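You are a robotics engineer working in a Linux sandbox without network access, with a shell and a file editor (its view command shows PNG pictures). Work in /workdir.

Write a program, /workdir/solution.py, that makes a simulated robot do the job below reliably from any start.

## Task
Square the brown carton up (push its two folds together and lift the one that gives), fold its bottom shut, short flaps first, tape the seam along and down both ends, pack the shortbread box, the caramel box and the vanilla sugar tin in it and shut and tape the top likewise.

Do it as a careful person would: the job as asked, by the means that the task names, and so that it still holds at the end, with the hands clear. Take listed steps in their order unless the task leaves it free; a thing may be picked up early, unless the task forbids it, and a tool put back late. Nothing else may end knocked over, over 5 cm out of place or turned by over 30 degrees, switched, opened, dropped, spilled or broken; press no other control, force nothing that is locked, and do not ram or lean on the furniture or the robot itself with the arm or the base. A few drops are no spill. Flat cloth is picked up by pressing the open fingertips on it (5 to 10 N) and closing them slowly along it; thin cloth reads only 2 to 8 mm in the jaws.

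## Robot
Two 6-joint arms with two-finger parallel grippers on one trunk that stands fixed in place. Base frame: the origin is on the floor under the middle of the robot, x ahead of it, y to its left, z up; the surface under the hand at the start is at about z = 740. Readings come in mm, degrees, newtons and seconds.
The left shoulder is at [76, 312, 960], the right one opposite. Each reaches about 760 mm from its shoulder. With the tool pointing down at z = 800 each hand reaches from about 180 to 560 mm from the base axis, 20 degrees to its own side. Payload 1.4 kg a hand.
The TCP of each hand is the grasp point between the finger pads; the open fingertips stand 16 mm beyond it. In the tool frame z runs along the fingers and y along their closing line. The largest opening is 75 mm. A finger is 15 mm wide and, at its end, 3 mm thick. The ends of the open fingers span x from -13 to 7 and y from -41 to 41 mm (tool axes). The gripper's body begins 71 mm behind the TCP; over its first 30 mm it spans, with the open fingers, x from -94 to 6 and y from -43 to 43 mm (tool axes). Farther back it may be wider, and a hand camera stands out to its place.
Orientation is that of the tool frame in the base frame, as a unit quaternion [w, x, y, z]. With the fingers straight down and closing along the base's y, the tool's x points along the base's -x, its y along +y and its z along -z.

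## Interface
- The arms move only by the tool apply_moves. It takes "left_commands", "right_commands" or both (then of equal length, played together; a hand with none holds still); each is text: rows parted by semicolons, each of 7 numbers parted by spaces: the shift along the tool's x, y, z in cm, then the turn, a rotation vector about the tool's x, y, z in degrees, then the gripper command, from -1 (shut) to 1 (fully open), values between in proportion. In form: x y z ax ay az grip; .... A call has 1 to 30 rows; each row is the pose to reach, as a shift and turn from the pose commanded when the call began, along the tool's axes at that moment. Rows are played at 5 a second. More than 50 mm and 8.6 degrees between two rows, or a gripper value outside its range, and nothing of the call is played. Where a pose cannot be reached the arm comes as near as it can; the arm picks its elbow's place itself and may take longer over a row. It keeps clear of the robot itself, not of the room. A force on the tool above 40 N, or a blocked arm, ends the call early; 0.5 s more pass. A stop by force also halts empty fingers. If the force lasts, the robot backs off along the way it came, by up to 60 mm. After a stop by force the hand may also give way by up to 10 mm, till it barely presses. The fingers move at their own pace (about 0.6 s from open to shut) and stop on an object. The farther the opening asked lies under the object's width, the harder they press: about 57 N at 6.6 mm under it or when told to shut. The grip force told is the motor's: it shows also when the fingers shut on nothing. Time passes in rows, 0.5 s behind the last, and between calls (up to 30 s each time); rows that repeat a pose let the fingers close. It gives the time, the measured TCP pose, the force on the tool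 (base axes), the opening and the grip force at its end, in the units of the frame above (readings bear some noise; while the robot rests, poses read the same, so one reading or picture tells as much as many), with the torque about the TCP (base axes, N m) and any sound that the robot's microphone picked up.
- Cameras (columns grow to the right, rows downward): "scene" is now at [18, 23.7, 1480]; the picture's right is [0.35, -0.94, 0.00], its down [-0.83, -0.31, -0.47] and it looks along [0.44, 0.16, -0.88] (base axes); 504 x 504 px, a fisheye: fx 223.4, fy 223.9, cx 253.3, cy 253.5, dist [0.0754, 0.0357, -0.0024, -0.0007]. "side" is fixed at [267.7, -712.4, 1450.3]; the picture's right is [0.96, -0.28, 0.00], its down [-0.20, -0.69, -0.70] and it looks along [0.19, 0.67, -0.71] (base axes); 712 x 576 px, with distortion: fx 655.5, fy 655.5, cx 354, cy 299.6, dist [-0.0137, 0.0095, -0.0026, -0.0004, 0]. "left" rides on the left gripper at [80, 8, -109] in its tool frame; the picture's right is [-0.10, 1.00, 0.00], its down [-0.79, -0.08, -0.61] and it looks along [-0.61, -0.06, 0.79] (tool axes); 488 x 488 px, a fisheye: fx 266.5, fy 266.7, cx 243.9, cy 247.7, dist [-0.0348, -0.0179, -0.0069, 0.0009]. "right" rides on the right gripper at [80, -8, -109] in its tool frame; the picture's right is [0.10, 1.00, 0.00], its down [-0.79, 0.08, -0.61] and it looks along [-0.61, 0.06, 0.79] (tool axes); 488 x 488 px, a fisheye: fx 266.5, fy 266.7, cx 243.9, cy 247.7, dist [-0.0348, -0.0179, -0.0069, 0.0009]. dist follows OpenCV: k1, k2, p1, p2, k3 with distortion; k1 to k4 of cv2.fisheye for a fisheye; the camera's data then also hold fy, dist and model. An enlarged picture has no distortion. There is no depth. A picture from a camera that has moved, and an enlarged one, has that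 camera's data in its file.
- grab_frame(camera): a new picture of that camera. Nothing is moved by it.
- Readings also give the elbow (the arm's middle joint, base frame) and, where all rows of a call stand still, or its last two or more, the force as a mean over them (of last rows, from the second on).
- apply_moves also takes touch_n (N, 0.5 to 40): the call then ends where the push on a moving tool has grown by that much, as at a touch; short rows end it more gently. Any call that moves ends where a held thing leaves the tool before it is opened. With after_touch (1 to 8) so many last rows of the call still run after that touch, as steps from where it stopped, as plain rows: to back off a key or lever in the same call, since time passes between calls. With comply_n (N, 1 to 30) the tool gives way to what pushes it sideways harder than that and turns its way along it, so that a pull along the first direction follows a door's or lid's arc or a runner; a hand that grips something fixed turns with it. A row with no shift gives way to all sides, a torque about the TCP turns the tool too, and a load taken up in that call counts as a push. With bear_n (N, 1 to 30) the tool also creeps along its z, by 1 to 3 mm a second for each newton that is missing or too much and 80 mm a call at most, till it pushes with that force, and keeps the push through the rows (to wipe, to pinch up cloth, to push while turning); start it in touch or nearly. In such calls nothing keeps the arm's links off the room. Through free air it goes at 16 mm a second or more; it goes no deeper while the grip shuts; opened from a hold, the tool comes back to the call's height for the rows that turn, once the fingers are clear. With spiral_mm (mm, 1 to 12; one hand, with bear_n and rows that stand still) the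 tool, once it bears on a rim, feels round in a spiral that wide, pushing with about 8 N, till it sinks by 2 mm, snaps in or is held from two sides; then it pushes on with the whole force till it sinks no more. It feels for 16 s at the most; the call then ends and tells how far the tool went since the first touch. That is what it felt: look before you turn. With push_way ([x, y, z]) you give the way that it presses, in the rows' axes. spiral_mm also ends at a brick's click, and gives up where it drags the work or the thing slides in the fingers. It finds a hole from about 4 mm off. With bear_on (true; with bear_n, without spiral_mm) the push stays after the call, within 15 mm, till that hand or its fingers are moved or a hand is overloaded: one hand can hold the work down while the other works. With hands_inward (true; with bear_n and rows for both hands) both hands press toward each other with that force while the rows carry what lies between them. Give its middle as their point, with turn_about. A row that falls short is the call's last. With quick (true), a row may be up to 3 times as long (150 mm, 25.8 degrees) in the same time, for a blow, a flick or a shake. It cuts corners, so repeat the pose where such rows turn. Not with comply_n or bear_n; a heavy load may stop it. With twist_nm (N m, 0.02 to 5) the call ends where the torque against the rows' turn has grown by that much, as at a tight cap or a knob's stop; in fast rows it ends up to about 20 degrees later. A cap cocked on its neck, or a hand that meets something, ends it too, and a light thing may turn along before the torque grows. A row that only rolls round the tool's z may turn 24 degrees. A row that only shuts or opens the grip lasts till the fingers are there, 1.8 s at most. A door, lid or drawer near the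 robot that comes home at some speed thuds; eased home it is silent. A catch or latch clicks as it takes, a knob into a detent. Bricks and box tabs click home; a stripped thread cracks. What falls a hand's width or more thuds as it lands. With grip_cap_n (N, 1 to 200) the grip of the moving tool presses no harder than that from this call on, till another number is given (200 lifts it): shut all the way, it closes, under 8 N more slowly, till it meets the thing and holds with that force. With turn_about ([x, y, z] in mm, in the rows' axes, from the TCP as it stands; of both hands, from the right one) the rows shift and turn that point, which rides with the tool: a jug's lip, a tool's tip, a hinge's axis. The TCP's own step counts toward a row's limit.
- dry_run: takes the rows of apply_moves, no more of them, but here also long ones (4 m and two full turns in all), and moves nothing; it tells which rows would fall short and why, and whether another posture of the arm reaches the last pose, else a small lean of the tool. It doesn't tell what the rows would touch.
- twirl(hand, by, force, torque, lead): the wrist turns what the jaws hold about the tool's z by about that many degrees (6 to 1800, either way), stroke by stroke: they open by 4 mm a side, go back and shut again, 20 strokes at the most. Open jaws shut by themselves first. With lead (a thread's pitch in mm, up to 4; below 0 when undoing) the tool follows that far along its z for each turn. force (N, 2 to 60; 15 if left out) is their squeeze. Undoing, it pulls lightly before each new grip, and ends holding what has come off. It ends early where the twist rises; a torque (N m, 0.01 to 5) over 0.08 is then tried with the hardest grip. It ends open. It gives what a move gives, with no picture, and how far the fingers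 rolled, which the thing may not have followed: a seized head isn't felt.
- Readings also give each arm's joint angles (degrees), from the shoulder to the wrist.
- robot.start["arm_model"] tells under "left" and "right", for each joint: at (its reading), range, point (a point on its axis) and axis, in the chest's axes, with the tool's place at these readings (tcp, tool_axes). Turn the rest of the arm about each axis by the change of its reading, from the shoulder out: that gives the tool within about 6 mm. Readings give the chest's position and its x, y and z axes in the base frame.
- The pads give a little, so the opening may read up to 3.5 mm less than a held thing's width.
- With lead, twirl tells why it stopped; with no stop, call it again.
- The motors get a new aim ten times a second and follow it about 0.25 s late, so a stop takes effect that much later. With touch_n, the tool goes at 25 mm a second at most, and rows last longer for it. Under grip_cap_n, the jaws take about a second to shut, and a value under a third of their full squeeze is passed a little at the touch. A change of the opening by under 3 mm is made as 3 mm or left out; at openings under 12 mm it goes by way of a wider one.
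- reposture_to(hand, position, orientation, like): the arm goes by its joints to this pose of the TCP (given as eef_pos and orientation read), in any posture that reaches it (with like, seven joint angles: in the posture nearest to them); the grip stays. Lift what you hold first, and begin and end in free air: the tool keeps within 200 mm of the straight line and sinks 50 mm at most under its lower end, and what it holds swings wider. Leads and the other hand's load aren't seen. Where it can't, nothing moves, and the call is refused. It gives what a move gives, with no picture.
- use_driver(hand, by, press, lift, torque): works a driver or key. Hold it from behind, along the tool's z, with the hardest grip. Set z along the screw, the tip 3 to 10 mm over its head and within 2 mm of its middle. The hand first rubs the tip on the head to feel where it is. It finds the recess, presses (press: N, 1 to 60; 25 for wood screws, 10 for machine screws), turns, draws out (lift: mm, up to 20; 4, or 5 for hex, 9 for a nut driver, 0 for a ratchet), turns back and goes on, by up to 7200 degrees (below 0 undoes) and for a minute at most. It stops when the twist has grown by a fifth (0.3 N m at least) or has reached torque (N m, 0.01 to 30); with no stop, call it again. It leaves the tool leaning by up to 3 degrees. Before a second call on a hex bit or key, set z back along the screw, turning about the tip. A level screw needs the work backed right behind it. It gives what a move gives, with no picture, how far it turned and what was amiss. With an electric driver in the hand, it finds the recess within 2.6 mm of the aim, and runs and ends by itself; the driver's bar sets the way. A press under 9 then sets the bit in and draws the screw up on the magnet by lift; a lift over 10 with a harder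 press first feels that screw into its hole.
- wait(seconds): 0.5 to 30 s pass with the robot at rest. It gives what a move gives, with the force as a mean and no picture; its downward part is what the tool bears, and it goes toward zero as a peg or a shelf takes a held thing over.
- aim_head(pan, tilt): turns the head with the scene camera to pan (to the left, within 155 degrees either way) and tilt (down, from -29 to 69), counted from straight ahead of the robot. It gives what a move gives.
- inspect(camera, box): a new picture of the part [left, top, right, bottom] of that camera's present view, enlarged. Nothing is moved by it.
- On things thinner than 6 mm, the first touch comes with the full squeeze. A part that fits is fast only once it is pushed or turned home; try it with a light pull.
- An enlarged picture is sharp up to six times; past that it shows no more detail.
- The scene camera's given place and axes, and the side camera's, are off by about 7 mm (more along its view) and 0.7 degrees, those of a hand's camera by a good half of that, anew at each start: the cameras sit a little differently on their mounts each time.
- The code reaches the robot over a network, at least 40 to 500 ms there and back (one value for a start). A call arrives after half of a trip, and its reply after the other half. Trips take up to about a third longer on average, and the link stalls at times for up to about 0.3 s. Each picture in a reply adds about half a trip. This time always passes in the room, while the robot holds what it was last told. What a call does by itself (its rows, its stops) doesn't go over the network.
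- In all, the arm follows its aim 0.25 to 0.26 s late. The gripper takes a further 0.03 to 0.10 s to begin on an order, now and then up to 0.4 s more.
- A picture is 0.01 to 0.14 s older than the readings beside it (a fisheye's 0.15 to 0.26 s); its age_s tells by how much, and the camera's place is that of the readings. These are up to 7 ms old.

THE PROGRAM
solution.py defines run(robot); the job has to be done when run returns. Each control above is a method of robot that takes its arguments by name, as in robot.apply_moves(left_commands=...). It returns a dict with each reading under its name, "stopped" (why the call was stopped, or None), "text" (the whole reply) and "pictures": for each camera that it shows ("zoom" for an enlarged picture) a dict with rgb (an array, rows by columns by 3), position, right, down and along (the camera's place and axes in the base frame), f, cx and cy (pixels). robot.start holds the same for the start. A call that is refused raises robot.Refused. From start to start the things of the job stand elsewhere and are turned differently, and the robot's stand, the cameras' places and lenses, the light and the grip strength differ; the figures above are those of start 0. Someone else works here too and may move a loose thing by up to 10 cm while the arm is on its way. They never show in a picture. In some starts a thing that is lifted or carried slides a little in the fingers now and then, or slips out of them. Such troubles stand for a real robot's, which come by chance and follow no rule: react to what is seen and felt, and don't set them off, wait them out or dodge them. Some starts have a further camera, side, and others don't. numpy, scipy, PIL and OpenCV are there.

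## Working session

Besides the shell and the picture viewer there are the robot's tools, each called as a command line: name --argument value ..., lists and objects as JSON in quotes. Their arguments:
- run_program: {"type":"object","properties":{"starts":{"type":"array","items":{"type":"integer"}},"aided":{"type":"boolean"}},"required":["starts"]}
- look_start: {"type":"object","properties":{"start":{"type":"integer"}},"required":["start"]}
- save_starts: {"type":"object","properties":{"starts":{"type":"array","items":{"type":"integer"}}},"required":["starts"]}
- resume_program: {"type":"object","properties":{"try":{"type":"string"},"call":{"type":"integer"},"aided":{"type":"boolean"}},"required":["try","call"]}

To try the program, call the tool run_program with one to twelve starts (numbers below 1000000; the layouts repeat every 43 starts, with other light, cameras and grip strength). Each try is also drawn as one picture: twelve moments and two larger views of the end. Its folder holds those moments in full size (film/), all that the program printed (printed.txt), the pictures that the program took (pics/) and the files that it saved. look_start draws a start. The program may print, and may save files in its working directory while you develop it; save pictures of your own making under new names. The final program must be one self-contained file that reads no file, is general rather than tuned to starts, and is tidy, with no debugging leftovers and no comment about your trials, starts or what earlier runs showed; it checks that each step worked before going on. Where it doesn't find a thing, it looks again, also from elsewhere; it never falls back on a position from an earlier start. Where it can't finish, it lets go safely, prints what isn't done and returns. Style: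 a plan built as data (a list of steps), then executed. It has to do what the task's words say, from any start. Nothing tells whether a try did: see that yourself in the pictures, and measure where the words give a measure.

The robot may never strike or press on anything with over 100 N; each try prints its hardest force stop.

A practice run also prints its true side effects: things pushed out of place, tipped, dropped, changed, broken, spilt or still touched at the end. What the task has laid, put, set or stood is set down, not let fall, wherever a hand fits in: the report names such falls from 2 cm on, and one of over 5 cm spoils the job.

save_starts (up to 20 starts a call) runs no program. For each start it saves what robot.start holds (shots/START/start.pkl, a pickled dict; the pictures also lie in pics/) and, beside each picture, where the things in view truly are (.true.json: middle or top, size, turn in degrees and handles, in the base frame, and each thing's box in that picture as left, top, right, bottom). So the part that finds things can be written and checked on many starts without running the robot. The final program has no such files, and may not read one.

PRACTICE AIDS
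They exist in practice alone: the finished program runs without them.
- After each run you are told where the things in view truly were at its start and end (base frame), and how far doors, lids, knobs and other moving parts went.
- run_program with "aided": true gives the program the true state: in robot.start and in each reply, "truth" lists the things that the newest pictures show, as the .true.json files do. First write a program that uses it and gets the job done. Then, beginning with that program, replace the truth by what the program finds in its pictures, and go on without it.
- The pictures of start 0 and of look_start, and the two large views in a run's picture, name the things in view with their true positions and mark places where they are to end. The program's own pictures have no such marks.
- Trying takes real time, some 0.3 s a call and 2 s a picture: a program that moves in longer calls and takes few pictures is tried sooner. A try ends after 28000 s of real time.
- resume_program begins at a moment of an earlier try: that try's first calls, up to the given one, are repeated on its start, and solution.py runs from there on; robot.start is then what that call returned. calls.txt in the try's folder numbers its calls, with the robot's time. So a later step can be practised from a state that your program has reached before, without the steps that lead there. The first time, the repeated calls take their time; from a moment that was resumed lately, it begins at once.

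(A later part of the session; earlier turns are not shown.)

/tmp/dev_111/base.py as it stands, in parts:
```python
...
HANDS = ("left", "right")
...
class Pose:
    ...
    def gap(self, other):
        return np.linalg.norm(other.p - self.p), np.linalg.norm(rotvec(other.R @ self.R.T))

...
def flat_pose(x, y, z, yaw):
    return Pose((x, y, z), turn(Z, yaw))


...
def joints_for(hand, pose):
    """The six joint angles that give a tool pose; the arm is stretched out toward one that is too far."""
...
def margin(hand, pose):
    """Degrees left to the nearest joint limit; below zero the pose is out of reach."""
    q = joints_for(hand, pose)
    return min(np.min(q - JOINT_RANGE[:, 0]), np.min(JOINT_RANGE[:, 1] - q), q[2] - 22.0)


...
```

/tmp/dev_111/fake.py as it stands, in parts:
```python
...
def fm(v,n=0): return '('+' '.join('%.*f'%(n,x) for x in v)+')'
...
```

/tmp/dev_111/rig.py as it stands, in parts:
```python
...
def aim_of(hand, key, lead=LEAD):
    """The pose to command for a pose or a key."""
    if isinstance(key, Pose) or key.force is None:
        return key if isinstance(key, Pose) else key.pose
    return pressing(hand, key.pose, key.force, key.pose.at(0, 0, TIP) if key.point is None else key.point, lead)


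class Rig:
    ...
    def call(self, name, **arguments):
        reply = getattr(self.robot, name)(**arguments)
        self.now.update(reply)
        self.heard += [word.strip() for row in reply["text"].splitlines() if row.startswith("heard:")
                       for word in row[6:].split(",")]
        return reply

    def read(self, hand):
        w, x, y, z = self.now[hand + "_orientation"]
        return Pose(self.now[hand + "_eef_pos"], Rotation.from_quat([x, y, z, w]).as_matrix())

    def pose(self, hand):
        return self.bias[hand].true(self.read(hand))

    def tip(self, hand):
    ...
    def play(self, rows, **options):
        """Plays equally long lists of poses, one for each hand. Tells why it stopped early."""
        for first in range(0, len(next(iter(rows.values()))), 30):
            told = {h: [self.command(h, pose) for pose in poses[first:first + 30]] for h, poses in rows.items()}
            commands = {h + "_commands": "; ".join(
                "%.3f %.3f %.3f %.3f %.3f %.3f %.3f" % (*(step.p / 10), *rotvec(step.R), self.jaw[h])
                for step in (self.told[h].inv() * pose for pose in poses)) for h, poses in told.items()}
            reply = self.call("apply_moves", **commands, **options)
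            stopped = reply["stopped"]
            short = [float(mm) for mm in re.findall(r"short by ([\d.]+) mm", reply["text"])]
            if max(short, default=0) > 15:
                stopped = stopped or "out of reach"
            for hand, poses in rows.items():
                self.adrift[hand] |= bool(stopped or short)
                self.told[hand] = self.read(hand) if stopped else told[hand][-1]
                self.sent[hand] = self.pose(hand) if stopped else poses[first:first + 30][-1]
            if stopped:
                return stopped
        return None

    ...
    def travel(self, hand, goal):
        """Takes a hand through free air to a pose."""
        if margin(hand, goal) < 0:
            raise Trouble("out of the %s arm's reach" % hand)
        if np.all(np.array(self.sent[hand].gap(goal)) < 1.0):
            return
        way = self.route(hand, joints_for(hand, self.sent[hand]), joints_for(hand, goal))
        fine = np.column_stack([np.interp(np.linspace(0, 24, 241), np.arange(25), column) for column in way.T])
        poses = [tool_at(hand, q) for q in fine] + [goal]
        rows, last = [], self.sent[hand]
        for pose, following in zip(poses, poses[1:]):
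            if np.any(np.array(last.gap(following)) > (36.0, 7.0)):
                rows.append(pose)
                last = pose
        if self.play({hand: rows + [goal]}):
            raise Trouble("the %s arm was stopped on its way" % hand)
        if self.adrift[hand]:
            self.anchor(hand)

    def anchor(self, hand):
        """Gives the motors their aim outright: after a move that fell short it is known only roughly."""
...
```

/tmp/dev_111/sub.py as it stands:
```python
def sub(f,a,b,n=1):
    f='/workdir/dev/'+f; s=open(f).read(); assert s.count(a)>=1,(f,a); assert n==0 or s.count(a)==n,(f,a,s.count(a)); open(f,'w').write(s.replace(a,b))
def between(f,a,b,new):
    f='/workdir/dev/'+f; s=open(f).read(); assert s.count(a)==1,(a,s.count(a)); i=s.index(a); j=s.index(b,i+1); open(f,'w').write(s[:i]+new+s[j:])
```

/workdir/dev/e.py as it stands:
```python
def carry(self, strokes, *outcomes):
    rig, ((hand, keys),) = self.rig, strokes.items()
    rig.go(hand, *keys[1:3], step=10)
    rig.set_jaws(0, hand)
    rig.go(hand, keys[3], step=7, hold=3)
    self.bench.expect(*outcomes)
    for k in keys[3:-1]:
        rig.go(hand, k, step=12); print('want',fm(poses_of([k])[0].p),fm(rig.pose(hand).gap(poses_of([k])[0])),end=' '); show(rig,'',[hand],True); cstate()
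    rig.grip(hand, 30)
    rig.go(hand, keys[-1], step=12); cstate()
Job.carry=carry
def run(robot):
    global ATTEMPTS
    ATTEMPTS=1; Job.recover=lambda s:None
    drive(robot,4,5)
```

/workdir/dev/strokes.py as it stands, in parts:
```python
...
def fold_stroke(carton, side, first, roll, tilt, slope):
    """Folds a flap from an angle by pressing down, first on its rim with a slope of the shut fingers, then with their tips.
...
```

```bash
cd /workdir/dev; cat plan.py
```

```text
# ---------------------------------------------------------------- choosing how and where

AMPLE, ENOUGH = 15.0, 3.0
ARMS_APART = 35.0


def poses_of(keys):
    return [key if isinstance(key, Pose) else key.pose for key in keys]


def lead_for(hand, key):
    """How far the command has to lead the tool for the whole force of a key."""
    return key.pose.gap(aim_of(hand, key, 10 * LEAD))[0]


def arm_in(hand, poses, opening, padding=0.0):
    """The balls that cover an arm in some poses, with a padding around its links."""
    balls = hand_balls(opening)
    centres, radii = arm_balls(hand, [joints_for(hand, pose) for pose in poses], balls)
    return centres, radii + padding * (np.arange(len(radii)) >= len(balls))


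class Planner:
    """Picks, among the ways to do a thing, one that the arms reach with room to spare."""

    def __init__(self, bench):
        self.bench = bench

    def ease(self, hand, keys, opening=0.0, carried=(), beside=None, panels=(), ignore=("carton",)):
        """The least of the joints' margins (degrees) and of the room around the arm, weighted alike.

        The arm is to keep clear of the other hand's key beside it, and all but the fingers' ends of the panels.
        """
        least = AMPLE
        for pose in poses_of(keys):
            least = min(least, margin(hand, pose))
            if least < 0:
                return -50.0
        least = min(least, *(margin(hand, aim_of(hand, key)) + 4 for key in keys))
        postures = [joints_for(hand, pose) for pose in poses_of(keys)]
        arm = arm_balls(hand, postures, np.vstack([hand_balls(opening)[6:], *carried]))
        boxes = [box for name, box in self.bench.boxes.items() if name not in ignore]
        room = [clearance(arm, boxes).min()]
        if beside is not None:
            aims = arm_in(hand, [aim_of(hand, key) for key in keys], opening)
            room += [clearance(arm, (), arm_in(other(hand), [beside.pose], PIN_OPENING, ARMS_APART + 10)).min(),
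                     clearance(aims, (), arm_in(other(hand), [aim_of(other(hand), beside)], 25, ARMS_APART)).min()]
        room += [2 * (panel_distance(arm[0], *panel) - arm[1]).min() for panel in panels]
        return min(least, min(room) / 1.5 + 3)

    def both(self, strokes):
        return min(self.ease(hand, keys) for hand, keys in strokes.items())

    @staticmethod
    def best(options, judge, wanted=AMPLE):
        """The ease of the first option that is as easy as wanted, or else of the easiest, and that option."""
        best = -99.0, None
        for option in options:
            best = max(best, (judge(*option), option), key=lambda pair: pair[0])
            if best[0] >= wanted:
                break
        return best

    def footing(self, frame, half, ignore=("carton",), overhang=10):
        """How far a rectangle on the table stays from the table's edge and from the things on it."""
        rim = frame.at(outline(-vec(*half, 0), 2 * half[0] * X, 2 * half[1] * Y, 15)[:, :3]) * (1, 1, 0) + (TABLE + 5) * Z
        return min(rim[:, 0].min() - self.bench.edge + overhang,
                   *(box_distance(rim, *box).min() for name, box in self.bench.boxes.items() if name not in ignore))

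    def folding(self, carton, side, wanted=10):
        """The hand with which to fold a flap, and its roll, tilt and slope; a long flap takes a stiff posture."""
        def judge(hand, *how):
            keys = fold_stroke(carton, side, -3, *how)[::3]
            ease = self.ease(hand, keys, panels=panels)
            return min(ease, AMPLE + (0.9 * LEAD - lead_for(hand, keys[1])) / 2) if ease > 0 and side % 2 else ease

        options = product(HANDS, range(-165, 181, 15), range(-45, 46, 15), (22, 17))
        options = sorted(options, key=lambda how: abs(how[1]) / 3 + abs(how[2]) + abs(how[3] - 22))
        panels = placed([flap_panel(k, 0 if k % 2 else 85) for k in range(4) if k % 2 != side % 2], carton)
        return self.best(options, judge, wanted)

    def crimping(self, carton, side, wanted=10):
        """The hand with which to pinch a short flap toward its wall, and which way it faces, its tilt and its place."""
        def judge(hand, *how):
            return self.ease(hand, crimp_stroke(carton, side, *how), 40, panels=panels)

        panels = placed([flap_panel(k, -3) for k in (1, 3)], carton)
        options = [(hand, facing, tilt, along) for tilt in (10, 20, 0, 30) for hand in HANDS[::-1] for facing in (1, -1)
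                   for along in (15, 30, 0)]
        return self.best(options, judge, wanted)

    def taping(self, carton, wanted=AMPLE, leans=(15, 25, 5, 35)):
        """The ease of the whole run with the gun, the lean of the grip on it, and how the left hand holds and pins."""
        def running(grip, places, beside=None):
            return self.ease("right", tape_stroke(carton, grip, places), 22, gun_balls(grip), beside, ignore=both)

        def helping(grip, places, stroke):
            ease = self.ease("left", stroke[:1] + stroke[-1:], PIN_OPENING, ignore=both)
            return ease if ease < 0 else min(ease, running(grip, places, stroke[-1]))

        def judge(lean):
            grip, first, last = gun_grip(lean), up_the_end(5)[::2] + ON_TO_THE_TOP[::2], down_the_end(7) + cutting(57)[1:]
            least = running(grip, first + ALONG_THE_SEAM + last + OFF_THE_END)
            if least < 0:
                return least
            held, hold = self.best(product((60, 70, 50), (0, -20, 20)),
                                   lambda *how: helping(grip, first[::4], hold_stroke(carton, *how)), wanted)
            pinned, pin = self.best(product((0, 180), (60, 72), (-55, -40, -70)),
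                                    lambda *how: helping(grip, last, pin_stroke(carton, *how)), wanted)
            hows[lean] = lean, hold, pin
            return min(least, held, pinned)

        both, hows = ("carton", "gun"), {}
        ease, (lean,) = self.best(zip(leans), judge, wanted)
        return ease, hows.get(lean)

    def viewing(self, carton):
        """A pose from which the right hand's camera sees the carton's right end."""
        poses = [carton * Pose((x, y, 30), turn(Z, -math.degrees(math.atan2(y, -x - HALF[0]))) @ turn(Y, -15) @ DOWN)
                 for x in (-230, -200, -170) for y in (120, 160, 200)]
        return self.best(zip(poses), lambda pose: self.ease("right", [pose], 55, ignore=()), 8)[1][0]

    def handling(self, poses, grip):
        """How easily the gun is taken by a grip, or laid down, at some poses."""
        return self.ease("right", [key for pose in poses for key in reaching(pose * grip)], 55, ignore=["gun"])

    def gun_moving(self, gun, goal):
        """The grip by which the gun is best moved from one pose to another."""
        grips = [(gun_grip(lean, working),) for working in (False, True) for lean in (15, 0, 30, -15)]
        return self.best(grips, lambda grip: self.handling((gun, goal), grip), 10)

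    def parking(self, gun, grip):
        """A pose for the gun, near the one it has, in which the hand reaches a grip."""
        def judge(place):
            room = min(self.footing(place.along(x, y, 0), half, ("gun", "gun board"), 150)
                       for x, y, half in ((-70, -18, (80, 25)), (75, 0, (85, 65))))
            ease = min(self.handling([place], grip), room / 2)
            return min(ease, self.gun_moving(gun, place)[0]) if ease > 0 else ease

        places = [gun.turned(Z, yaw, gun.at(GUN_HUB)).moved(vec(x, y, 0))
                  for yaw in range(-60, 121, 10) for x in (0, -30, 30, -60) for y in (0, -20, 20)]
        return self.best(zip(sorted(places, key=lambda place: np.dot(gun.gap(place), (0.2, 1)))), judge, 10)

    def sealing(self, carton, sides=range(4), wanted=10):
        """The ease of folding some flaps and of taping, at one place."""
        least = self.taping(carton, wanted)[0]
        for side in sides:
            least = min(least, self.folding(carton, side, wanted)[0]) if least > ENOUGH else least
        return least

    def sealing_place(self, height):
        """A free place where all flaps can be folded and taped."""
        usual = flat_pose(450, -150, TABLE + height, 130)
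        places = [usual.moved(vec(x, y, 0)).turned(Z, yaw) for x in range(-105, 40, 15) for y in range(-120, 41, 20)
                  for yaw in (-15, -12, -8, -4, 0, 2)]
        places = [(place, self.footing(place, vec(*HALF) + 2))
                  for place in sorted(places, key=lambda place: np.dot(usual.gap(place), (1, 3)))]
        ease, (place, _) = self.best([(place, room) for place, room in places if room > 10][:80],
                                     lambda place, room: min(self.sealing(place), room / 2), 10)
        if ease < 0:
            raise Trouble("there is no place to seal the carton at")
        return place

    def elbow_room(self, flat, along):
        """The room around the flat carton, and for a finger beside each of its folds."""
        left, right = (self.footing(flat.along(along, y, 0), (25, 2)) for y in (112, -265))
        return min(left - 8, right - 6, self.footing(flat.along(0, -75, 0), (126, 186), overhang=35) + 3)

    def squeezing(self, flat):
        """How easily the flat carton is squeezed where it lies, and where and with what tilt the fingers do it."""
        def judge(*how):
            hardest = [arm_in(hand, [aim_of(hand, key, SIDEWAYS_LEAD)], 0) for hand, key in squeeze_keys(flat, *how, 25, 6).items()]
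            room = min((box_distance(centres, *STAND) - radii).min() for centres, radii in hardest)
            return min(self.elbow_room(flat, how[0]), self.both(squeeze_strokes(flat, *how)), room / 2 + 5)

        return self.best(((along, tilt) for tilt in (8, 0, 14) for along in (0, -25, 25)), judge, 10)

    def flat_place(self, flat):
        """Where to slide the flat carton, so that it can be squeezed and later be raised by its near end."""
        def room(place):
            return min((place.at(0, -60, 0)[0] - 365) / 5, self.elbow_room(place, 0), 9)

        def judge(place):
            return min(room(place), self.squeezing(place)[0])

        places = [flat.moved(vec(x, y, 0)).turned(Z, yaw, flat.at(x, y - 75, 0))
                  for x in range(-60, 101, 20) for y in range(-48, 49, 6) for yaw in (0, -8, 8)]
        places.sort(key=lambda place: np.dot(flat.gap(place), (1, 4)) - 30 * room(place))
        ease, (place,) = self.best(zip(places[:40]), judge, room(places[0]) - 1)
        return flat if judge(flat) > min(ease - 3, ENOUGH) else place

    def overturning(self, tube, skew):
        """How far to slide the leaning carton while tipping it over, and where and with what tilt the fingers do it."""
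        def judge(shift, *how):
            strokes, away, over = overturn_strokes(tube, skew, shift, *how)
            room = self.footing(tube.along(0, 22 - shift, 0), (126, HALF[0] + 22))
            return min(room + 10, self.both(strokes), self.ease("left", [away]), self.ease("right", over))

        shifts = sorted((100, 65, 35, 0), key=lambda shift: abs(tube.p[1] - shift + 160))
        return self.best(product(shifts, (0, -25, 25), (15, 25, 5, 35)), judge, 8)

    @staticmethod
    def flap_grips(side, bend):
        """The grips on a flap with which the hand stays clear of the carton, before and after it shuts."""
        def room(grip, flap, opening):
            balls = hand_balls(opening)
            centres = flap_grip(Pose(), side, *grip, bend, flap).at(balls[:, :3])
            return min((panel_distance(centres, *panel) - balls[:, 3])[14 * (k == 4 + side and not opening):].min()
                       for k, panel in enumerate(carton_panels([-flap * (k == side) for k in range(4)], TALL)))

        grips = [(facing, roll, -share * roll) for roll in sorted(range(-70, 71, 10), key=abs)
                 for facing in (1, -1) for share in (0.4, 1.0)]
        return [grip for grip in grips if min(room(grip, 0, PINCH_OPENING), room(grip, bend, 0)) > 2]

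    def raising(self, lying, height, goal):
        """The place, a goal or one near it, at which to stand the carton up, and the hand and its grip on the upper flap."""
        def keys(place, grip, bend, sag=0):
            return pinch_stroke(raising(lying, place, height, bend, sag), 3, grip)

        def room(place):
            rims = np.vstack([outline(*panel, 25) for panel in carton_panels((0,) * 4, height)])[:, :3]
            swept = np.vstack([row[0].at(rims) for row in raising(lying, place, height, 0, 0)[2:]])
            return min(box_distance(swept, *box).min() for box in (STAND, self.bench.boxes["leaflet"]))

        def judge(place, hand, grip, bend, sag):
            return min(self.ease(hand, keys(place, grip, bend, sag)[4:], 30), starts[hand, grip, bend]) - sag / 12

        starts = {(hand, grip, bend): self.ease(hand, keys(goal, grip, bend)[:4], PINCH_OPENING) - bend / 15 - abs(grip[2]) / 40
                  for bend in (15, 28, 40, 50) for grip in self.flap_grips(3, bend) for hand in HANDS}
        hows = sorted(starts, key=starts.get, reverse=True)
        hows = [how for how in hows if starts[how] > min(4, starts[hows[0]] - 2)]
        places = [flat_pose(x, y, TABLE + height, heading) for x in range(290, 460, 25) for y in range(-280, 30, 35)
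                  for heading in (80, 95, 110)]
        places = [place for place in sorted(places, key=lambda place: np.dot(goal.gap(place), (1, 2)))
                  if self.footing(place, vec(*HALF) + 2) > 14 and room(place) > 2]
        return self.best([(goal, *how, sag) for sag in (0, 12) for how in hows] * int(room(goal) > 2)
                         + [(place, *how, sag) for sag in (0, 12) for place in places[:30] for how in hows[:12]], judge, 4)

    def clamping(self, path, wanted=10):
        """The ease of clamping the carton along a path, and how each hand is turned for it."""
        def judge(hand, *how):
            keys = clamp_stroke(hand, path, *how)
            ease = self.ease(hand, keys[-1:2:-2] + keys[:2])
            for (pose, _), key in ((path[0], keys[3]), (path[-1], keys[-3])) if ease > 0 else ():
                room = box_distance(key.pose.at(balls[:, :3]), pose * path[0][0].inv() * box, half) - balls[:, 3]
                ease = min(ease, room.min() + 6)
            return ease

        (box, half), balls, turned, least, hows = self.bench.boxes["carton"], hand_balls(0)[6:], path[-1][1], AMPLE, {}
        options = list(product((0, 30, 60, -30, 90, -60, 120, -90), (45, 35, 60), range(0, 106, 15)))
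        options.sort(key=lambda how: abs(how[2] - turned / 2 - 20) / 2 + abs(how[0]) / 3 + abs(how[1] - 45))
        for hand in HANDS[::-1]:
            ease, hows[hand] = self.best(options, lambda *how: judge(hand, *how), wanted)
            least = min(least, ease)
            if least < 0:
                break
        return least, hows

    def pulling(self, carton, goal, sides):
        """How the carton is best slid by one of its upright flaps: the ease, the hand's opening and its stroke."""
        strokes = ((hand, pull_stroke(carton, goal, side, grip))
                   for side in sides for hand in HANDS[::-1] for grip in self.flap_grips(side, 0))
        ease, only = self.best(strokes, lambda hand, keys: self.ease(hand, keys, PINCH_OPENING), 7)
        return ease, PINCH_OPENING, dict([only])

    def towing(self, carton, goal, shut):
        """How the carton is best slid by its top: the ease, the hands' opening and their strokes.

        Fingertips near opposite corners also turn it; else one hand presses on its middle, across the seam if that is open.
        """
        def best_stroke(hands, spot, push, headings, opening):
            strokes = ((hand, tow_stroke(carton, goal, spot, push, *how))
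                       for how in product(headings, (25, 40, 10, 55, -10)) for hand in hands)
            return self.best(strokes, lambda hand, keys: self.ease(hand, keys, opening), 7)

        for y in (-40, 40) if shut else ():
            (left, one), (right, another) = (best_stroke([hand], (88 * s, y * s), 6, (-30 - 40 * s, -30, -30 - 80 * s), 0)
                                             for hand, s in SIGN.items())
            if min(left, right) > ENOUGH:
                return min(left, right), 0, dict([one, another])
        ease, only = best_stroke(HANDS[::-1], (0, 0), 10, (0, -25, 25) if shut else (90, -90), PINCH_OPENING)
        return ease, PINCH_OPENING, dict([only])

    def rolling_place(self, carton):
        """A free place near the carton, from which the hands can roll it over."""
        places = [flat_pose(x, y, carton.p[2], yaw) for x in range(360, 460, 20) for y in range(-220, -100, 20) for yaw in (112, 100)]
        places.sort(key=lambda place: np.dot(carton.gap(place), (1, 3)))
        return self.best(zip(places), lambda place: self.footing(place, vec(*HALF) + 2))[1][0]

    def rolling(self, start, goal):
        """The path along which to roll the carton over to a free place, from which it can be stood up at a goal."""
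        def judge(place, follow):
            ease = self.clamping(rolling(start, place, follow), 7)[0]
            return min(ease, self.raising(place, SHORT, goal)[0] + 3) if ease > ENOUGH else ease - 20

        usual = flat_pose(420, -170, TABLE, 12)
        places = [usual.moved(vec(x, y, 0)).turned(Z, yaw) for x in range(-75, 60, 25) for y in range(-90, 150, 30)
                  for yaw in (-24, -12, 0, 12)]
        places = [place for place in sorted(places, key=lambda place: np.dot(usual.gap(place), (1, 3)))
                  if self.footing(place, (TALL / 2, HALF[0] + 2)) > 8]
        return self.best(product(places[:25], (65, 90)), judge, 7)

    def taking(self, hand, name, place, *how):
        """How easily a hand takes one of the goods from a place, or leaves it there."""
        pose = place * goods_grip(2 * self.bench.boxes[name][1], PACKING[name][0], *how)
        return self.ease(hand, [pose, reaching(pose)[0], pose.moved(30 * Z)], 75, ignore=[name])

    def picking(self, hand, name, place):
        """How a hand best takes one of the goods from a place; the right one has to hold it squarely."""
        hows = [(1,), (-1,)] if hand == "right" else sorted(
            product((1, -1), range(-60, 61, 15), range(-21, 22, 7), (0, -10, 10, -18, 18)),
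            key=lambda how: np.dot(np.abs(how[1:]), (1, 2.5, 2.5)))
        return self.best(hows, lambda *how: self.taking(hand, name, place, *how), 6)

    def free_spots(self, name):
        """Places on the bare table between the arms for one of the goods, with room for the fingers."""
        half = self.bench.boxes[name][1]
        places = [flat_pose(x, y, TABLE + half[2], yaw) for x in range(250, 480, 15) for y in range(-120, 141, 15)
                  for yaw in range(0, 180, 20)]
        places.sort(key=lambda place: math.hypot(place.p[0] - 340, place.p[1]))
        return (place for place in places if self.footing(place, half[:2] + (0, 10), [name], 5) > 10)

    def relaying(self, name, pitch):
        """A place at which the left hand can leave one of the goods for the right one, and which way it faces there."""
        def judge(place, facing):
            ease = self.taking("left", name, place, facing, pitch)
            return min(ease, max(self.picking("right", name, place)[0], ENOUGH)) if ease > 0 else ease

        return self.best(((place, facing) for place in islice(self.free_spots(name), 100) for facing in (1, -1)), judge, 7)

    def packing(self, carton, name):
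        """The ease of lowering one of the goods into the carton, and the stroke that does it."""
        size, lane = 2 * self.bench.boxes[name][1], PACKING[name][1]
        strokes = [lane_stroke(carton, size, lane, facing, lean) if lane else top_stroke(carton, size, 40, lean)
                   for lean in (0, 6, 12) for facing in (1, -1)]
        ease, (stroke,) = self.best(zip(strokes), lambda keys: self.ease("right", keys, size[1], ignore=("carton", name)), 7)
        return ease, stroke

    def filling(self, carton, names):
        """How easily some goods are brought into the carton, were it to stand at a place."""
        boxes, kept = self.bench.boxes, self.bench.boxes["carton"]
        boxes["carton"] = carton.along(0, 0, FLAP - TALL / 2), vec(HALF[0] + 2, HALF[1] + 6, TALL / 2)
        least = min(self.packing(carton, name)[0] for name in names)
        if least > 0:
            least = min(least, self.relaying(names[0], 0)[0])
        boxes["carton"] = kept
        return least

    def packing_place(self, names):
        """A free place for filling the carton, as near as can be to where it will be sealed."""
        sealing = self.sealing_place(SHORT)
        places = [sealing.moved(vec(x, y, 0)).turned(Z, yaw) for x in range(-75, 30, 25) for y in range(-150, 31, 30)
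                  for yaw in (0, -15, -30)]
        places = [place for place in sorted(places, key=lambda place: np.dot(sealing.gap(place), (1, 2)))
                  if self.footing(place, vec(*HALF) + 2) > 10]
        return self.best(zip(places), lambda place: self.filling(place, names), 7)[1][0]
```

```bash
cd /workdir/dev; sed -n '/^def arm_base/,/^class View/p' base.py | head -220; cat > t.py <<'E'
from lib import *
np.set_printoptions(precision=0,suppress=True,linewidth=200)
for c in (flat_pose(487,-215,844,130),flat_pose(491,-218,844,131)):
  for how in((0,30,22),):
    for k in fold_stroke(c,1,42,*how):
        a=aim_of('right',k)
        print(k.pose.p,joints_for('right',k.pose),a.p,joints_for('right',a),'%.0f'%margin('right',a))
E
python3 t.py
```

```text
def arm_base(hand):
    return vec(60.0, 300.0 * SIGN[hand], 960.0)


def joints_for(hand, pose):
    """The six joint angles that give a tool pose; the arm is stretched out toward one that is too far."""
    x, z = pose.R[:, 0], pose.R[:, 2]
    wrist = pose.p - TCP_OFFSET * x - HAND * z - arm_base(hand)
    heading = math.atan2(wrist[1], wrist[0])
    out = vec(math.cos(heading), math.sin(heading), 0)
    side = cross(Z, out)
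    pitch = math.atan2(-z[2], z @ out)
    r = wrist @ out - WRIST * math.cos(pitch) - 20.0
    h = wrist[2] + WRIST * math.sin(pitch)
    lower = math.hypot(*FOREARM)
    cosine = np.clip((r * r + h * h - UPPER_ARM ** 2 - lower ** 2) / (2 * UPPER_ARM * lower), -1, 1)
    bend = math.acos(cosine)
    q2 = math.atan2(r, h) - math.atan2(lower * math.sin(bend), UPPER_ARM + lower * cosine)
    q3 = bend + math.atan2(FOREARM[1], FOREARM[0])
    q4 = pitch - (q2 + q3 - math.pi / 2)
    q5 = math.asin(np.clip(z @ side, -1, 1))
    level_x = -out * math.sin(pitch) - Z * math.cos(pitch)
    q6 = math.atan2(cross(level_x, x) @ z, level_x @ x)
    s = SIGN[hand]
    q = np.degrees([-s * heading, q2, q3, q4, math.pi / 2 + s * q5, -s * q6])
    q[3] = wrap(q[3])
    return q


def arm_chain(hand, q):
    """A point on each joint's axis, these axes, and the tool's pose."""
    s = SIGN[hand]
    R = turn(Z, -s * q[0])
    pitch_axis = R[:, 1]
    shoulder = arm_base(hand) + R @ vec(20, 0, 0)
    R = R @ turn(Y, q[1])
    elbow = shoulder + R @ vec(0, 0, UPPER_ARM)
    R = R @ turn(Y, q[2] - 90)
    wrist = elbow + R @ vec(FOREARM[0], 0, FOREARM[1])
    R = R @ turn(Y, q[3])
    swivel, swivel_axis = wrist + R @ vec(WRIST, 0, 0), s * R[:, 2]
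    R = R @ turn(Z, s * (q[4] - 90)) @ turn(X, -s * q[5])
    return (np.array([arm_base(hand), shoulder, elbow, wrist, swivel, swivel]),
            np.array([-s * Z, pitch_axis, pitch_axis, pitch_axis, swivel_axis, -s * R[:, 0]]),
            Pose(swivel + R @ vec(HAND, 0, -TCP_OFFSET), R @ FORWARD))


def tool_at(hand, q):
    return arm_chain(hand, q)[2]


def torques(hand, q, force, point):
    """The joint torques (N m) with which a point of the tool exerts a force."""
    points, axes, _ = arm_chain(hand, q)
    return np.cross(axes, point - points) @ force / 1000


def pressing(hand, pose, force, point, lead=LEAD):
    """The command under which the soft arm rests at a pose while a point of it exerts a force.

    The command leads the tool by a limited way only, or the arm would count as blocked.
    """
    q = joints_for(hand, pose)
    give = np.degrees(torques(hand, q, force, point) / STIFFNESS)
    return tool_at(hand, q + give * lead / max(lead, pose.gap(tool_at(hand, q + give))[0]))


def margin(hand, pose):
    """Degrees left to the nearest joint limit; below zero the pose is out of reach."""
    q = joints_for(hand, pose)
    return min(np.min(q - JOINT_RANGE[:, 0]), np.min(JOINT_RANGE[:, 1] - q), q[2] - 22.0)


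# ---------------------------------------------------------------- room taken by the arms

TABLE = 740.0
STAND = Pose((0, 0, 790)), vec(172, 407, 107)


def hand_balls(opening):
    """Balls (x, y, z, radius) in the tool frame that cover the gripper and its camera, from the tips on."""
    finger = np.array([(0, 2, 11, 6), (-2, 4, 0, 8), (-8, 7, -14, 13), (-20, 10, -32, 18), (-5, 12, -50, 14),
                       (-40, 12, -48, 18), (-75, 12, -62, 20)]) + vec(0, opening / 2, 0, 0)
    half = np.vstack([finger, [(x, 25, -88, 20) for x in (-12, -44, -76)]])
    return np.vstack([np.hstack([half, half * vec(1, -1, 1, 1)]).reshape(-1, 4),
                      [(-44, 0, -120, 38), (-44, 0, -166, 40), (15, 0, -125, 16), (45, 0, -128, 16), (80, 0, -120, 27)]])


def arm_balls(hand, q, balls):
    """Centres and radii of the balls that cover the whole arm, for many postures at once."""
    q = np.radians(np.atleast_2d(q))
    s = SIGN[hand]

    def about(axis, angles):
        return Rotation.from_rotvec(angles[:, None] * axis).as_matrix()

    R = about(Z, -s * q[:, 0])
    shoulder = arm_base(hand) + R @ vec(20, 0, 0)
    R = R @ about(Y, q[:, 1])
    elbow = shoulder + R @ vec(0, 0, UPPER_ARM)
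    R = R @ about(Y, q[:, 2] - math.pi / 2)
    knuckle, wrist = (elbow + R @ vec(along, 0, FOREARM[1]) for along in (40, FOREARM[0]))
    R = R @ about(Y, q[:, 3])
    swivel, motor = (wrist + R @ vec(WRIST, 0, up) for up in (0, 62))
    R = R @ about(Z, s * (q[:, 4] - math.pi / 2)) @ about(X, -s * q[:, 5])
    on_tool = vec(HAND, 0, -TCP_OFFSET) + balls[:, :3] @ FORWARD.T
    spans = (shoulder + 14 * Z, elbow, 4), (knuckle, wrist, 6), (swivel, motor, 2)
    links = [np.linspace(a, b, n, axis=1) for a, b, n in spans]
    centres = np.concatenate([swivel[:, None] + on_tool @ R.transpose(0, 2, 1), *links], axis=1)
    return centres, np.r_[balls[:, 3], np.full(12, 44.0)]


def box_distance(points, frame, half):
    x, y, z = q = np.abs(frame.R.T @ (points.reshape(-1, 3) - frame.p).T) - half[:, None]
    outside = np.sqrt((np.maximum(q, 0) ** 2).sum(0))
    return (outside + np.minimum(np.maximum(np.maximum(x, y), z), 0)).reshape(points.shape[:-1])


def panel_distance(points, corner, u, v):
    a, b = (np.clip((points - corner) @ side / (side @ side), 0, 1)[..., None] for side in (u, v))
    return np.linalg.norm(points - corner - a * u - b * v, axis=-1)


def clearance(arm, boxes=(), other_arm=None):
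    """The least distance from an arm to the table, the robot's stand, the boxes and the other arm."""
    centres, radii = arm
    near = np.minimum(centres[..., 2] - TABLE, np.hypot(centres[..., 0], centres[..., 1]) - 45.0)
    for frame, half in (STAND, *boxes):
        near = np.minimum(near, box_distance(centres, frame, half))
    if other_arm is not None:
        apart = cdist(other_arm[0][0], centres.reshape(-1, 3)) - other_arm[1][:, None]
        near = np.minimum(near, apart.min(0).reshape(near.shape))
    return (near - radii).min(-1)


# ---------------------------------------------------------------- cameras

class View:
[ 467. -271.  940.] [ 19.  43.  64.  78. 124. -24.] [ 467. -271.  940.] [ 19.  43.  64.  78. 124. -24.] 10
[ 467. -271.  913.] [ 19.  44.  69.  72. 124. -24.] [ 467. -271.  913.] [ 19.  44.  69.  72. 124. -24.] 16
[ 471. -267.  911.] [ 20.  45.  67.  73. 124. -24.] [ 460. -249.  854.] [ 20.  50.  69.  69. 116. -22.] 19
[ 475. -264.  906.] [ 20.  47.  66.  73. 124. -23.] [ 463. -246.  849.] [ 20.  51.  68.  69. 116. -22.] 19
[ 477. -263.  903.] [ 20.  48.  65.  73. 124. -23.] [ 466. -247.  853.] [ 20.  52.  67.  70. 117. -22.] 18
[ 486. -255.  883.] [ 21.  52.  62.  72. 124. -23.] [ 476. -242.  838.] [ 21.  55.  64.  69. 118. -22.] 19
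[ 486. -255.  876.] [ 20.  43.  77.  56. 121. -24.] [ 470. -241.  833.] [ 20.  46.  79.  55. 114. -22.] 33
[ 485. -256.  868.] [ 18.  35.  91.  41. 117. -25.] [ 455. -247.  823.] [ 18.  38.  93.  42. 110. -23.] 46
[ 492. -250.  863.] [ 18.  34.  93.  36. 116. -24.] [ 461. -240.  817.] [ 18.  38.  95.  38. 109. -22.] 50
[ 492. -250.  860.] [ 18.  34.  93.  36. 116. -24.] [ 455. -239.  808.] [ 18.  39.  96.  38. 108. -22.] 50
[ 472. -274.  940.] [ 19.  43.  64.  77. 124. -26.] [ 472. -274.  940.] [ 19.  43.  64.  77. 124. -26.] 11
[ 472. -274.  913.] [ 19.  44.  69.  71. 124. -26.] [ 472. -274.  913.] [ 19.  44.  69.  71. 124. -26.] 17
[ 476. -271.  911.] [ 19.  45.  67.  72. 124. -25.] [ 463. -253.  854.] [ 19.  50.  69.  68. 116. -24.] 20
[ 480. -268.  906.] [ 19.  47.  65.  72. 124. -25.] [ 467. -250.  848.] [ 19.  51.  68.  69. 116. -24.] 19
[ 482. -266.  903.] [ 20.  48.  65.  72. 124. -25.] [ 470. -251.  852.] [ 20.  52.  67.  69. 117. -24.] 19
[ 491. -258.  883.] [ 20.  52.  62.  71. 124. -24.] [ 480. -245.  838.] [ 20.  55.  63.  69. 118. -23.] 19
[ 490. -258.  876.] [ 19.  43.  77.  56. 121. -25.] [ 473. -245.  832.] [ 19.  46.  79.  54. 113. -24.] 34
[ 489. -259.  868.] [ 18.  35.  90.  40. 117. -26.] [ 459. -250.  822.] [ 18.  39.  93.  42. 110. -25.] 46
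[ 497. -253.  863.] [ 18.  34.  92.  36. 115. -26.] [ 465. -243.  816.] [ 18.  38.  95.  38. 108. -24.] 50
[ 497. -253.  860.] [ 18.  34.  92.  35. 115. -26.] [ 459. -242.  807.] [ 18.  39.  95.  37. 107. -24.] 51
```

```bash
cd /workdir/dev; cat > ed.py <<'E'
from sub import *
sub('rig.py','''        self.now.update(reply)
        self.heard += [word.strip() for row in reply["text"].splitlines() if row.startswith("heard:")
                       for word in row[6:].split(",")]
        return reply
''','''        self.now.update(reply)
        self.heard += [word.strip() for row in reply["text"].splitlines() if row.startswith("heard:")
                       for word in row[6:].split(",")]
        for hand in HANDS:
            if hand + " hand" in (reply.get("stopped") or ""):
                self.halted(hand)
        return reply

    def halted(self, hand):
        """After a stop, the hand's aim is about where it has got to."""
        self.told[hand], self.sent[hand], self.adrift[hand] = self.read(hand), self.pose(hand), True
''')
sub('rig.py','''            for hand, poses in rows.items():
                self.adrift[hand] |= bool(stopped or short)
                self.told[hand] = self.read(hand) if stopped else told[hand][-1]
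                self.sent[hand] = self.pose(hand) if stopped else poses[first:first + 30][-1]
            if stopped:
''','''            for hand, poses in rows.items():
                self.told[hand], self.sent[hand] = told[hand][-1], poses[first:first + 30][-1]
                self.adrift[hand] |= bool(short)
                if stopped:
                    self.halted(hand)
            if stopped:
''')
sub('rig.py','''        if self.adrift[hand]:
            self.anchor(hand)
''','''        if self.adrift[hand] or self.pose(hand).gap(goal)[0] > 22:
            print('   anchor',hand,self.adrift[hand],fm(self.pose(hand).gap(goal)))
            self.anchor(hand)
''')
E
python3 ed.py; echo 'def run(robot): drive(robot)' > e.py; ./mk.sh e.py; cat fake.py; (time python3 fake.py 0.0 1 2,9) 2>&1 | tail -12
```

```text
built
"""Offline walk through the plan with a perfect robot: finds planning and Python errors."""
from lib import *
import traceback,random
TRUTH={}; LOG=[]
def fm(v,n=0): return '('+' '.join('%.*f'%(n,x) for x in v)+')'
def show(*a,**k): pass
state=show
def roller(job): return ''
realprint=print
import lib; lib.print=lambda *a,**k:None; lib.fm=fm; lib.show=lib.state=show; lib.roller=roller; lib.TRUTH={}; lib.side=show
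class Robot:
    class Refused(Exception): pass
    start=pickle.load(open('/workdir/shots/0/start.pkl','rb'))
def simulate(n,w,seed=0,fail=0.0,noise=1.0):
    rnd=np.random.default_rng(seed); job=Job(Robot()); rig,bench=job.rig,job.bench
    true={h:rig.pose(h) for h in HANDS}; rig.pose=lambda h:true[h]; T=[0.0]; ctx={}
    def call(name,**a):
        if name=='wait': T[0]+=a['seconds']
        return {'stopped':None,'text':''}
    rig.call=call
    def play(rows,**o):
        for h,ps in rows.items():
            last=rig.sent[h]
            for p in ps:
                g=last.gap(p); assert g[0]<50 and g[1]<8.6,('row too long',h,g); last=p
                if margin(h,p)<-3 and h not in ctx.get('warned',()): ctx['warned']=(h,); realprint('     reach',h,'%.0f'%margin(h,p),[f.name for f in traceback.extract_stack()][3:-2])
            rig.sent[h]=true[h]=ps[-1]
        T[0]+=len(ps)/5+0.8; rig.heard+=['rip','snap']; ctx.pop('warned',0)
        if rnd.random()<fail: return 'injected'
    rig.play=play
    move=Rig.move
    def mv(ways,**o):
        try: return move(rig,ways,**o)
        finally:
            for h,way in ways.items(): true[h]=poses_of(way)[-1] if isinstance(way[-1],Key) or not ctx.get('sq') else true[h]
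    rig.move=mv
    def opening(h):
        if rig.jaw[h]>-0.99: return 37.5*(rig.jaw[h]+1)
        names=[f.name for f in traceback.extract_stack(limit=8)]
        if job.held[h]: return 20 if job.held[h][0]=='gun' else 2*bench.boxes[job.held[h][0]][1][1]
        return 2 if 'carry' in names else 20 if 'take_gun' in names else 0
    rig.opening=opening
    def find(name,cands,shift,swing,hand=None):
        p=cands[0][2]
        if ctx.get(name) is not p and name=='carton' and bench.form.flaps and 'approach' not in [f.name for f in traceback.extract_stack(limit=5)]:
            p=p.moved(noise*vec(*rnd.normal(size=2)*7,0)).turned(Z,noise*rnd.normal()*2)
        ctx[name]=p; return p,0
    bench.find=find
    bench.measure_flap=lambda side,angles: (bench.expect(with_flaps(bench.form,-2 if angles[0]==-30 else bench.form.flaps[side],side)),bench.form.flaps[side])[1]
    bench.find_goods=lambda name: bench.boxes[name][0]
    bench.refind_goods=lambda name,hand: bench.boxes[name][0]
    bench.in_carton=lambda name: not job.held['right'] and np.all(bench.boxes[name][0].p==0)
    bench.shows_tape=lambda view,places: is_shut(bench.form); bench.edges=Robot; Robot.view=None; rig.glance=lambda h:None; rig.now['left_gripper_force']=0
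    job.measure_grip=lambda: job.held['right'][1]
    job.plant=lambda *a: None
    rig.look=lambda *a: None
    bench.boxes.update(w['boxes']); bench.edge=w['edge']; bench.note_gun(w['gun']); bench.expect(Form(w['flat'],TALL+FLAP,2)); bench.aside(*HANDS,wide=True)
    sq=Job.squeeze
    out=[]; slides=[0]; sl=job.slide
    def slide(g): slides[0]+=1; sl(g)
    job.slide=slide
    for number,(what,step,*a) in list(enumerate(PLAN))[2:]:
        t0=time.process_time(); s0=slides[0]
        for job.attempt in range(ATTEMPTS):
            try:
                if job.attempt: job.recover()
                if step is Job.squeeze:
                    job.make_room(); job.approach(lambda f:squeeze_strokes(f,*job.planner.squeezing(f)[1])); bench.expect(bench.form._replace(skew=42)); bench.aside(*HANDS)
                else: step(job,*a)
                break
            except Trouble as t:
                if 'injected' not in str(t) and 'stopped on' not in str(t): realprint('  ',n,number,what,'TROUBLE',t,[f.name for f in traceback.extract_tb(t.__traceback__)][1:])
            except Exception: realprint('  ',n,number,what,'ERROR',traceback.format_exc()[-600:])
        else: realprint('  ',n,'GAVE UP at',number,what); break
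        out.append('%d:%.0f%s'%(number,time.process_time()-t0,'s'*(slides[0]-s0)))
    realprint(n,'motion %.0f s; cpu'%T[0],' '.join(out),flush=True)
if __name__=='__main__':
    from multiprocessing import Pool
    W=worlds(); fail=float(sys.argv[1]); seed=int(sys.argv[2]); ns=[int(a) for a in sys.argv[3:]] or list(W)
    def one(n): simulate(n,W[n],seed+n,fail)
    Pool(2).map(one,ns,1)
Traceback (most recent call last):
  File "/workdir/dev/fake.py", line 79, in <module>
    W=worlds(); fail=float(sys.argv[1]); seed=int(sys.argv[2]); ns=[int(a) for a in sys.argv[3:]] or list(W)
                                                                    ~~~^^^
ValueError: invalid literal for int() with base 10: '2,9'

real	0m0.381s
user	0m0.537s
sys	0m0.032s
```

```bash
cd /workdir/dev; (time python3 fake.py 0.0 1 2 9 14 0) 2>&1 | tail -22 | cut -c1-400
```

```text
   9 4 stand it bottom up TROUBLE the carton's flap is out of reach ['stand_up', 'approach', 'plan']
   9 4 stand it bottom up TROUBLE the carton's flap is out of reach ['stand_up', 'approach', 'plan']
   9 4 stand it bottom up TROUBLE the carton's flap is out of reach ['stand_up', 'approach', 'plan']
   9 4 stand it bottom up TROUBLE the carton's flap is out of reach ['stand_up', 'approach', 'plan']
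   9 4 stand it bottom up TROUBLE the carton's flap is out of reach ['stand_up', 'approach', 'plan']
   9 GAVE UP at 4 stand it bottom up
9 motion 127 s; cpu 2:1 3:0
14 motion 1160 s; cpu 2:1 3:0 4:2 5:0 6:0 7:0 8:0 9:2s 10:0 11:2 12:4s 13:3 14:1 15:1 16:1 17:0 18:0 19:0 20:0 21:1 22:0 23:1 24:0 25:0
0 motion 1122 s; cpu 2:0 3:0 4:1 5:0 6:0 7:0 8:0 9:1 10:1 11:1 12:4s 13:3 14:1 15:1 16:1 17:0 18:0 19:0 20:0 21:1 22:0 23:1 24:0 25:0
     reach left -4 ['_repopulate_pool', '_repopulate_pool_static', 'start', '_Popen', '__init__', '_launch', '_bootstrap', 'run', 'worker', 'mapstar', 'one', 'simulate', 'pack', 'relay', 'set_down']
2 motion 1164 s; cpu 2:2 3:1 4:2 5:0 6:0 7:0 8:0 9:1 10:1 11:2 12:52s 13:13 14:1 15:1 16:0 17:0 18:0 19:0 20:0 21:3s 22:1 23:2 24:1 25:0

real	1m23.141s
user	2m27.358s
sys	0m1.330s
```

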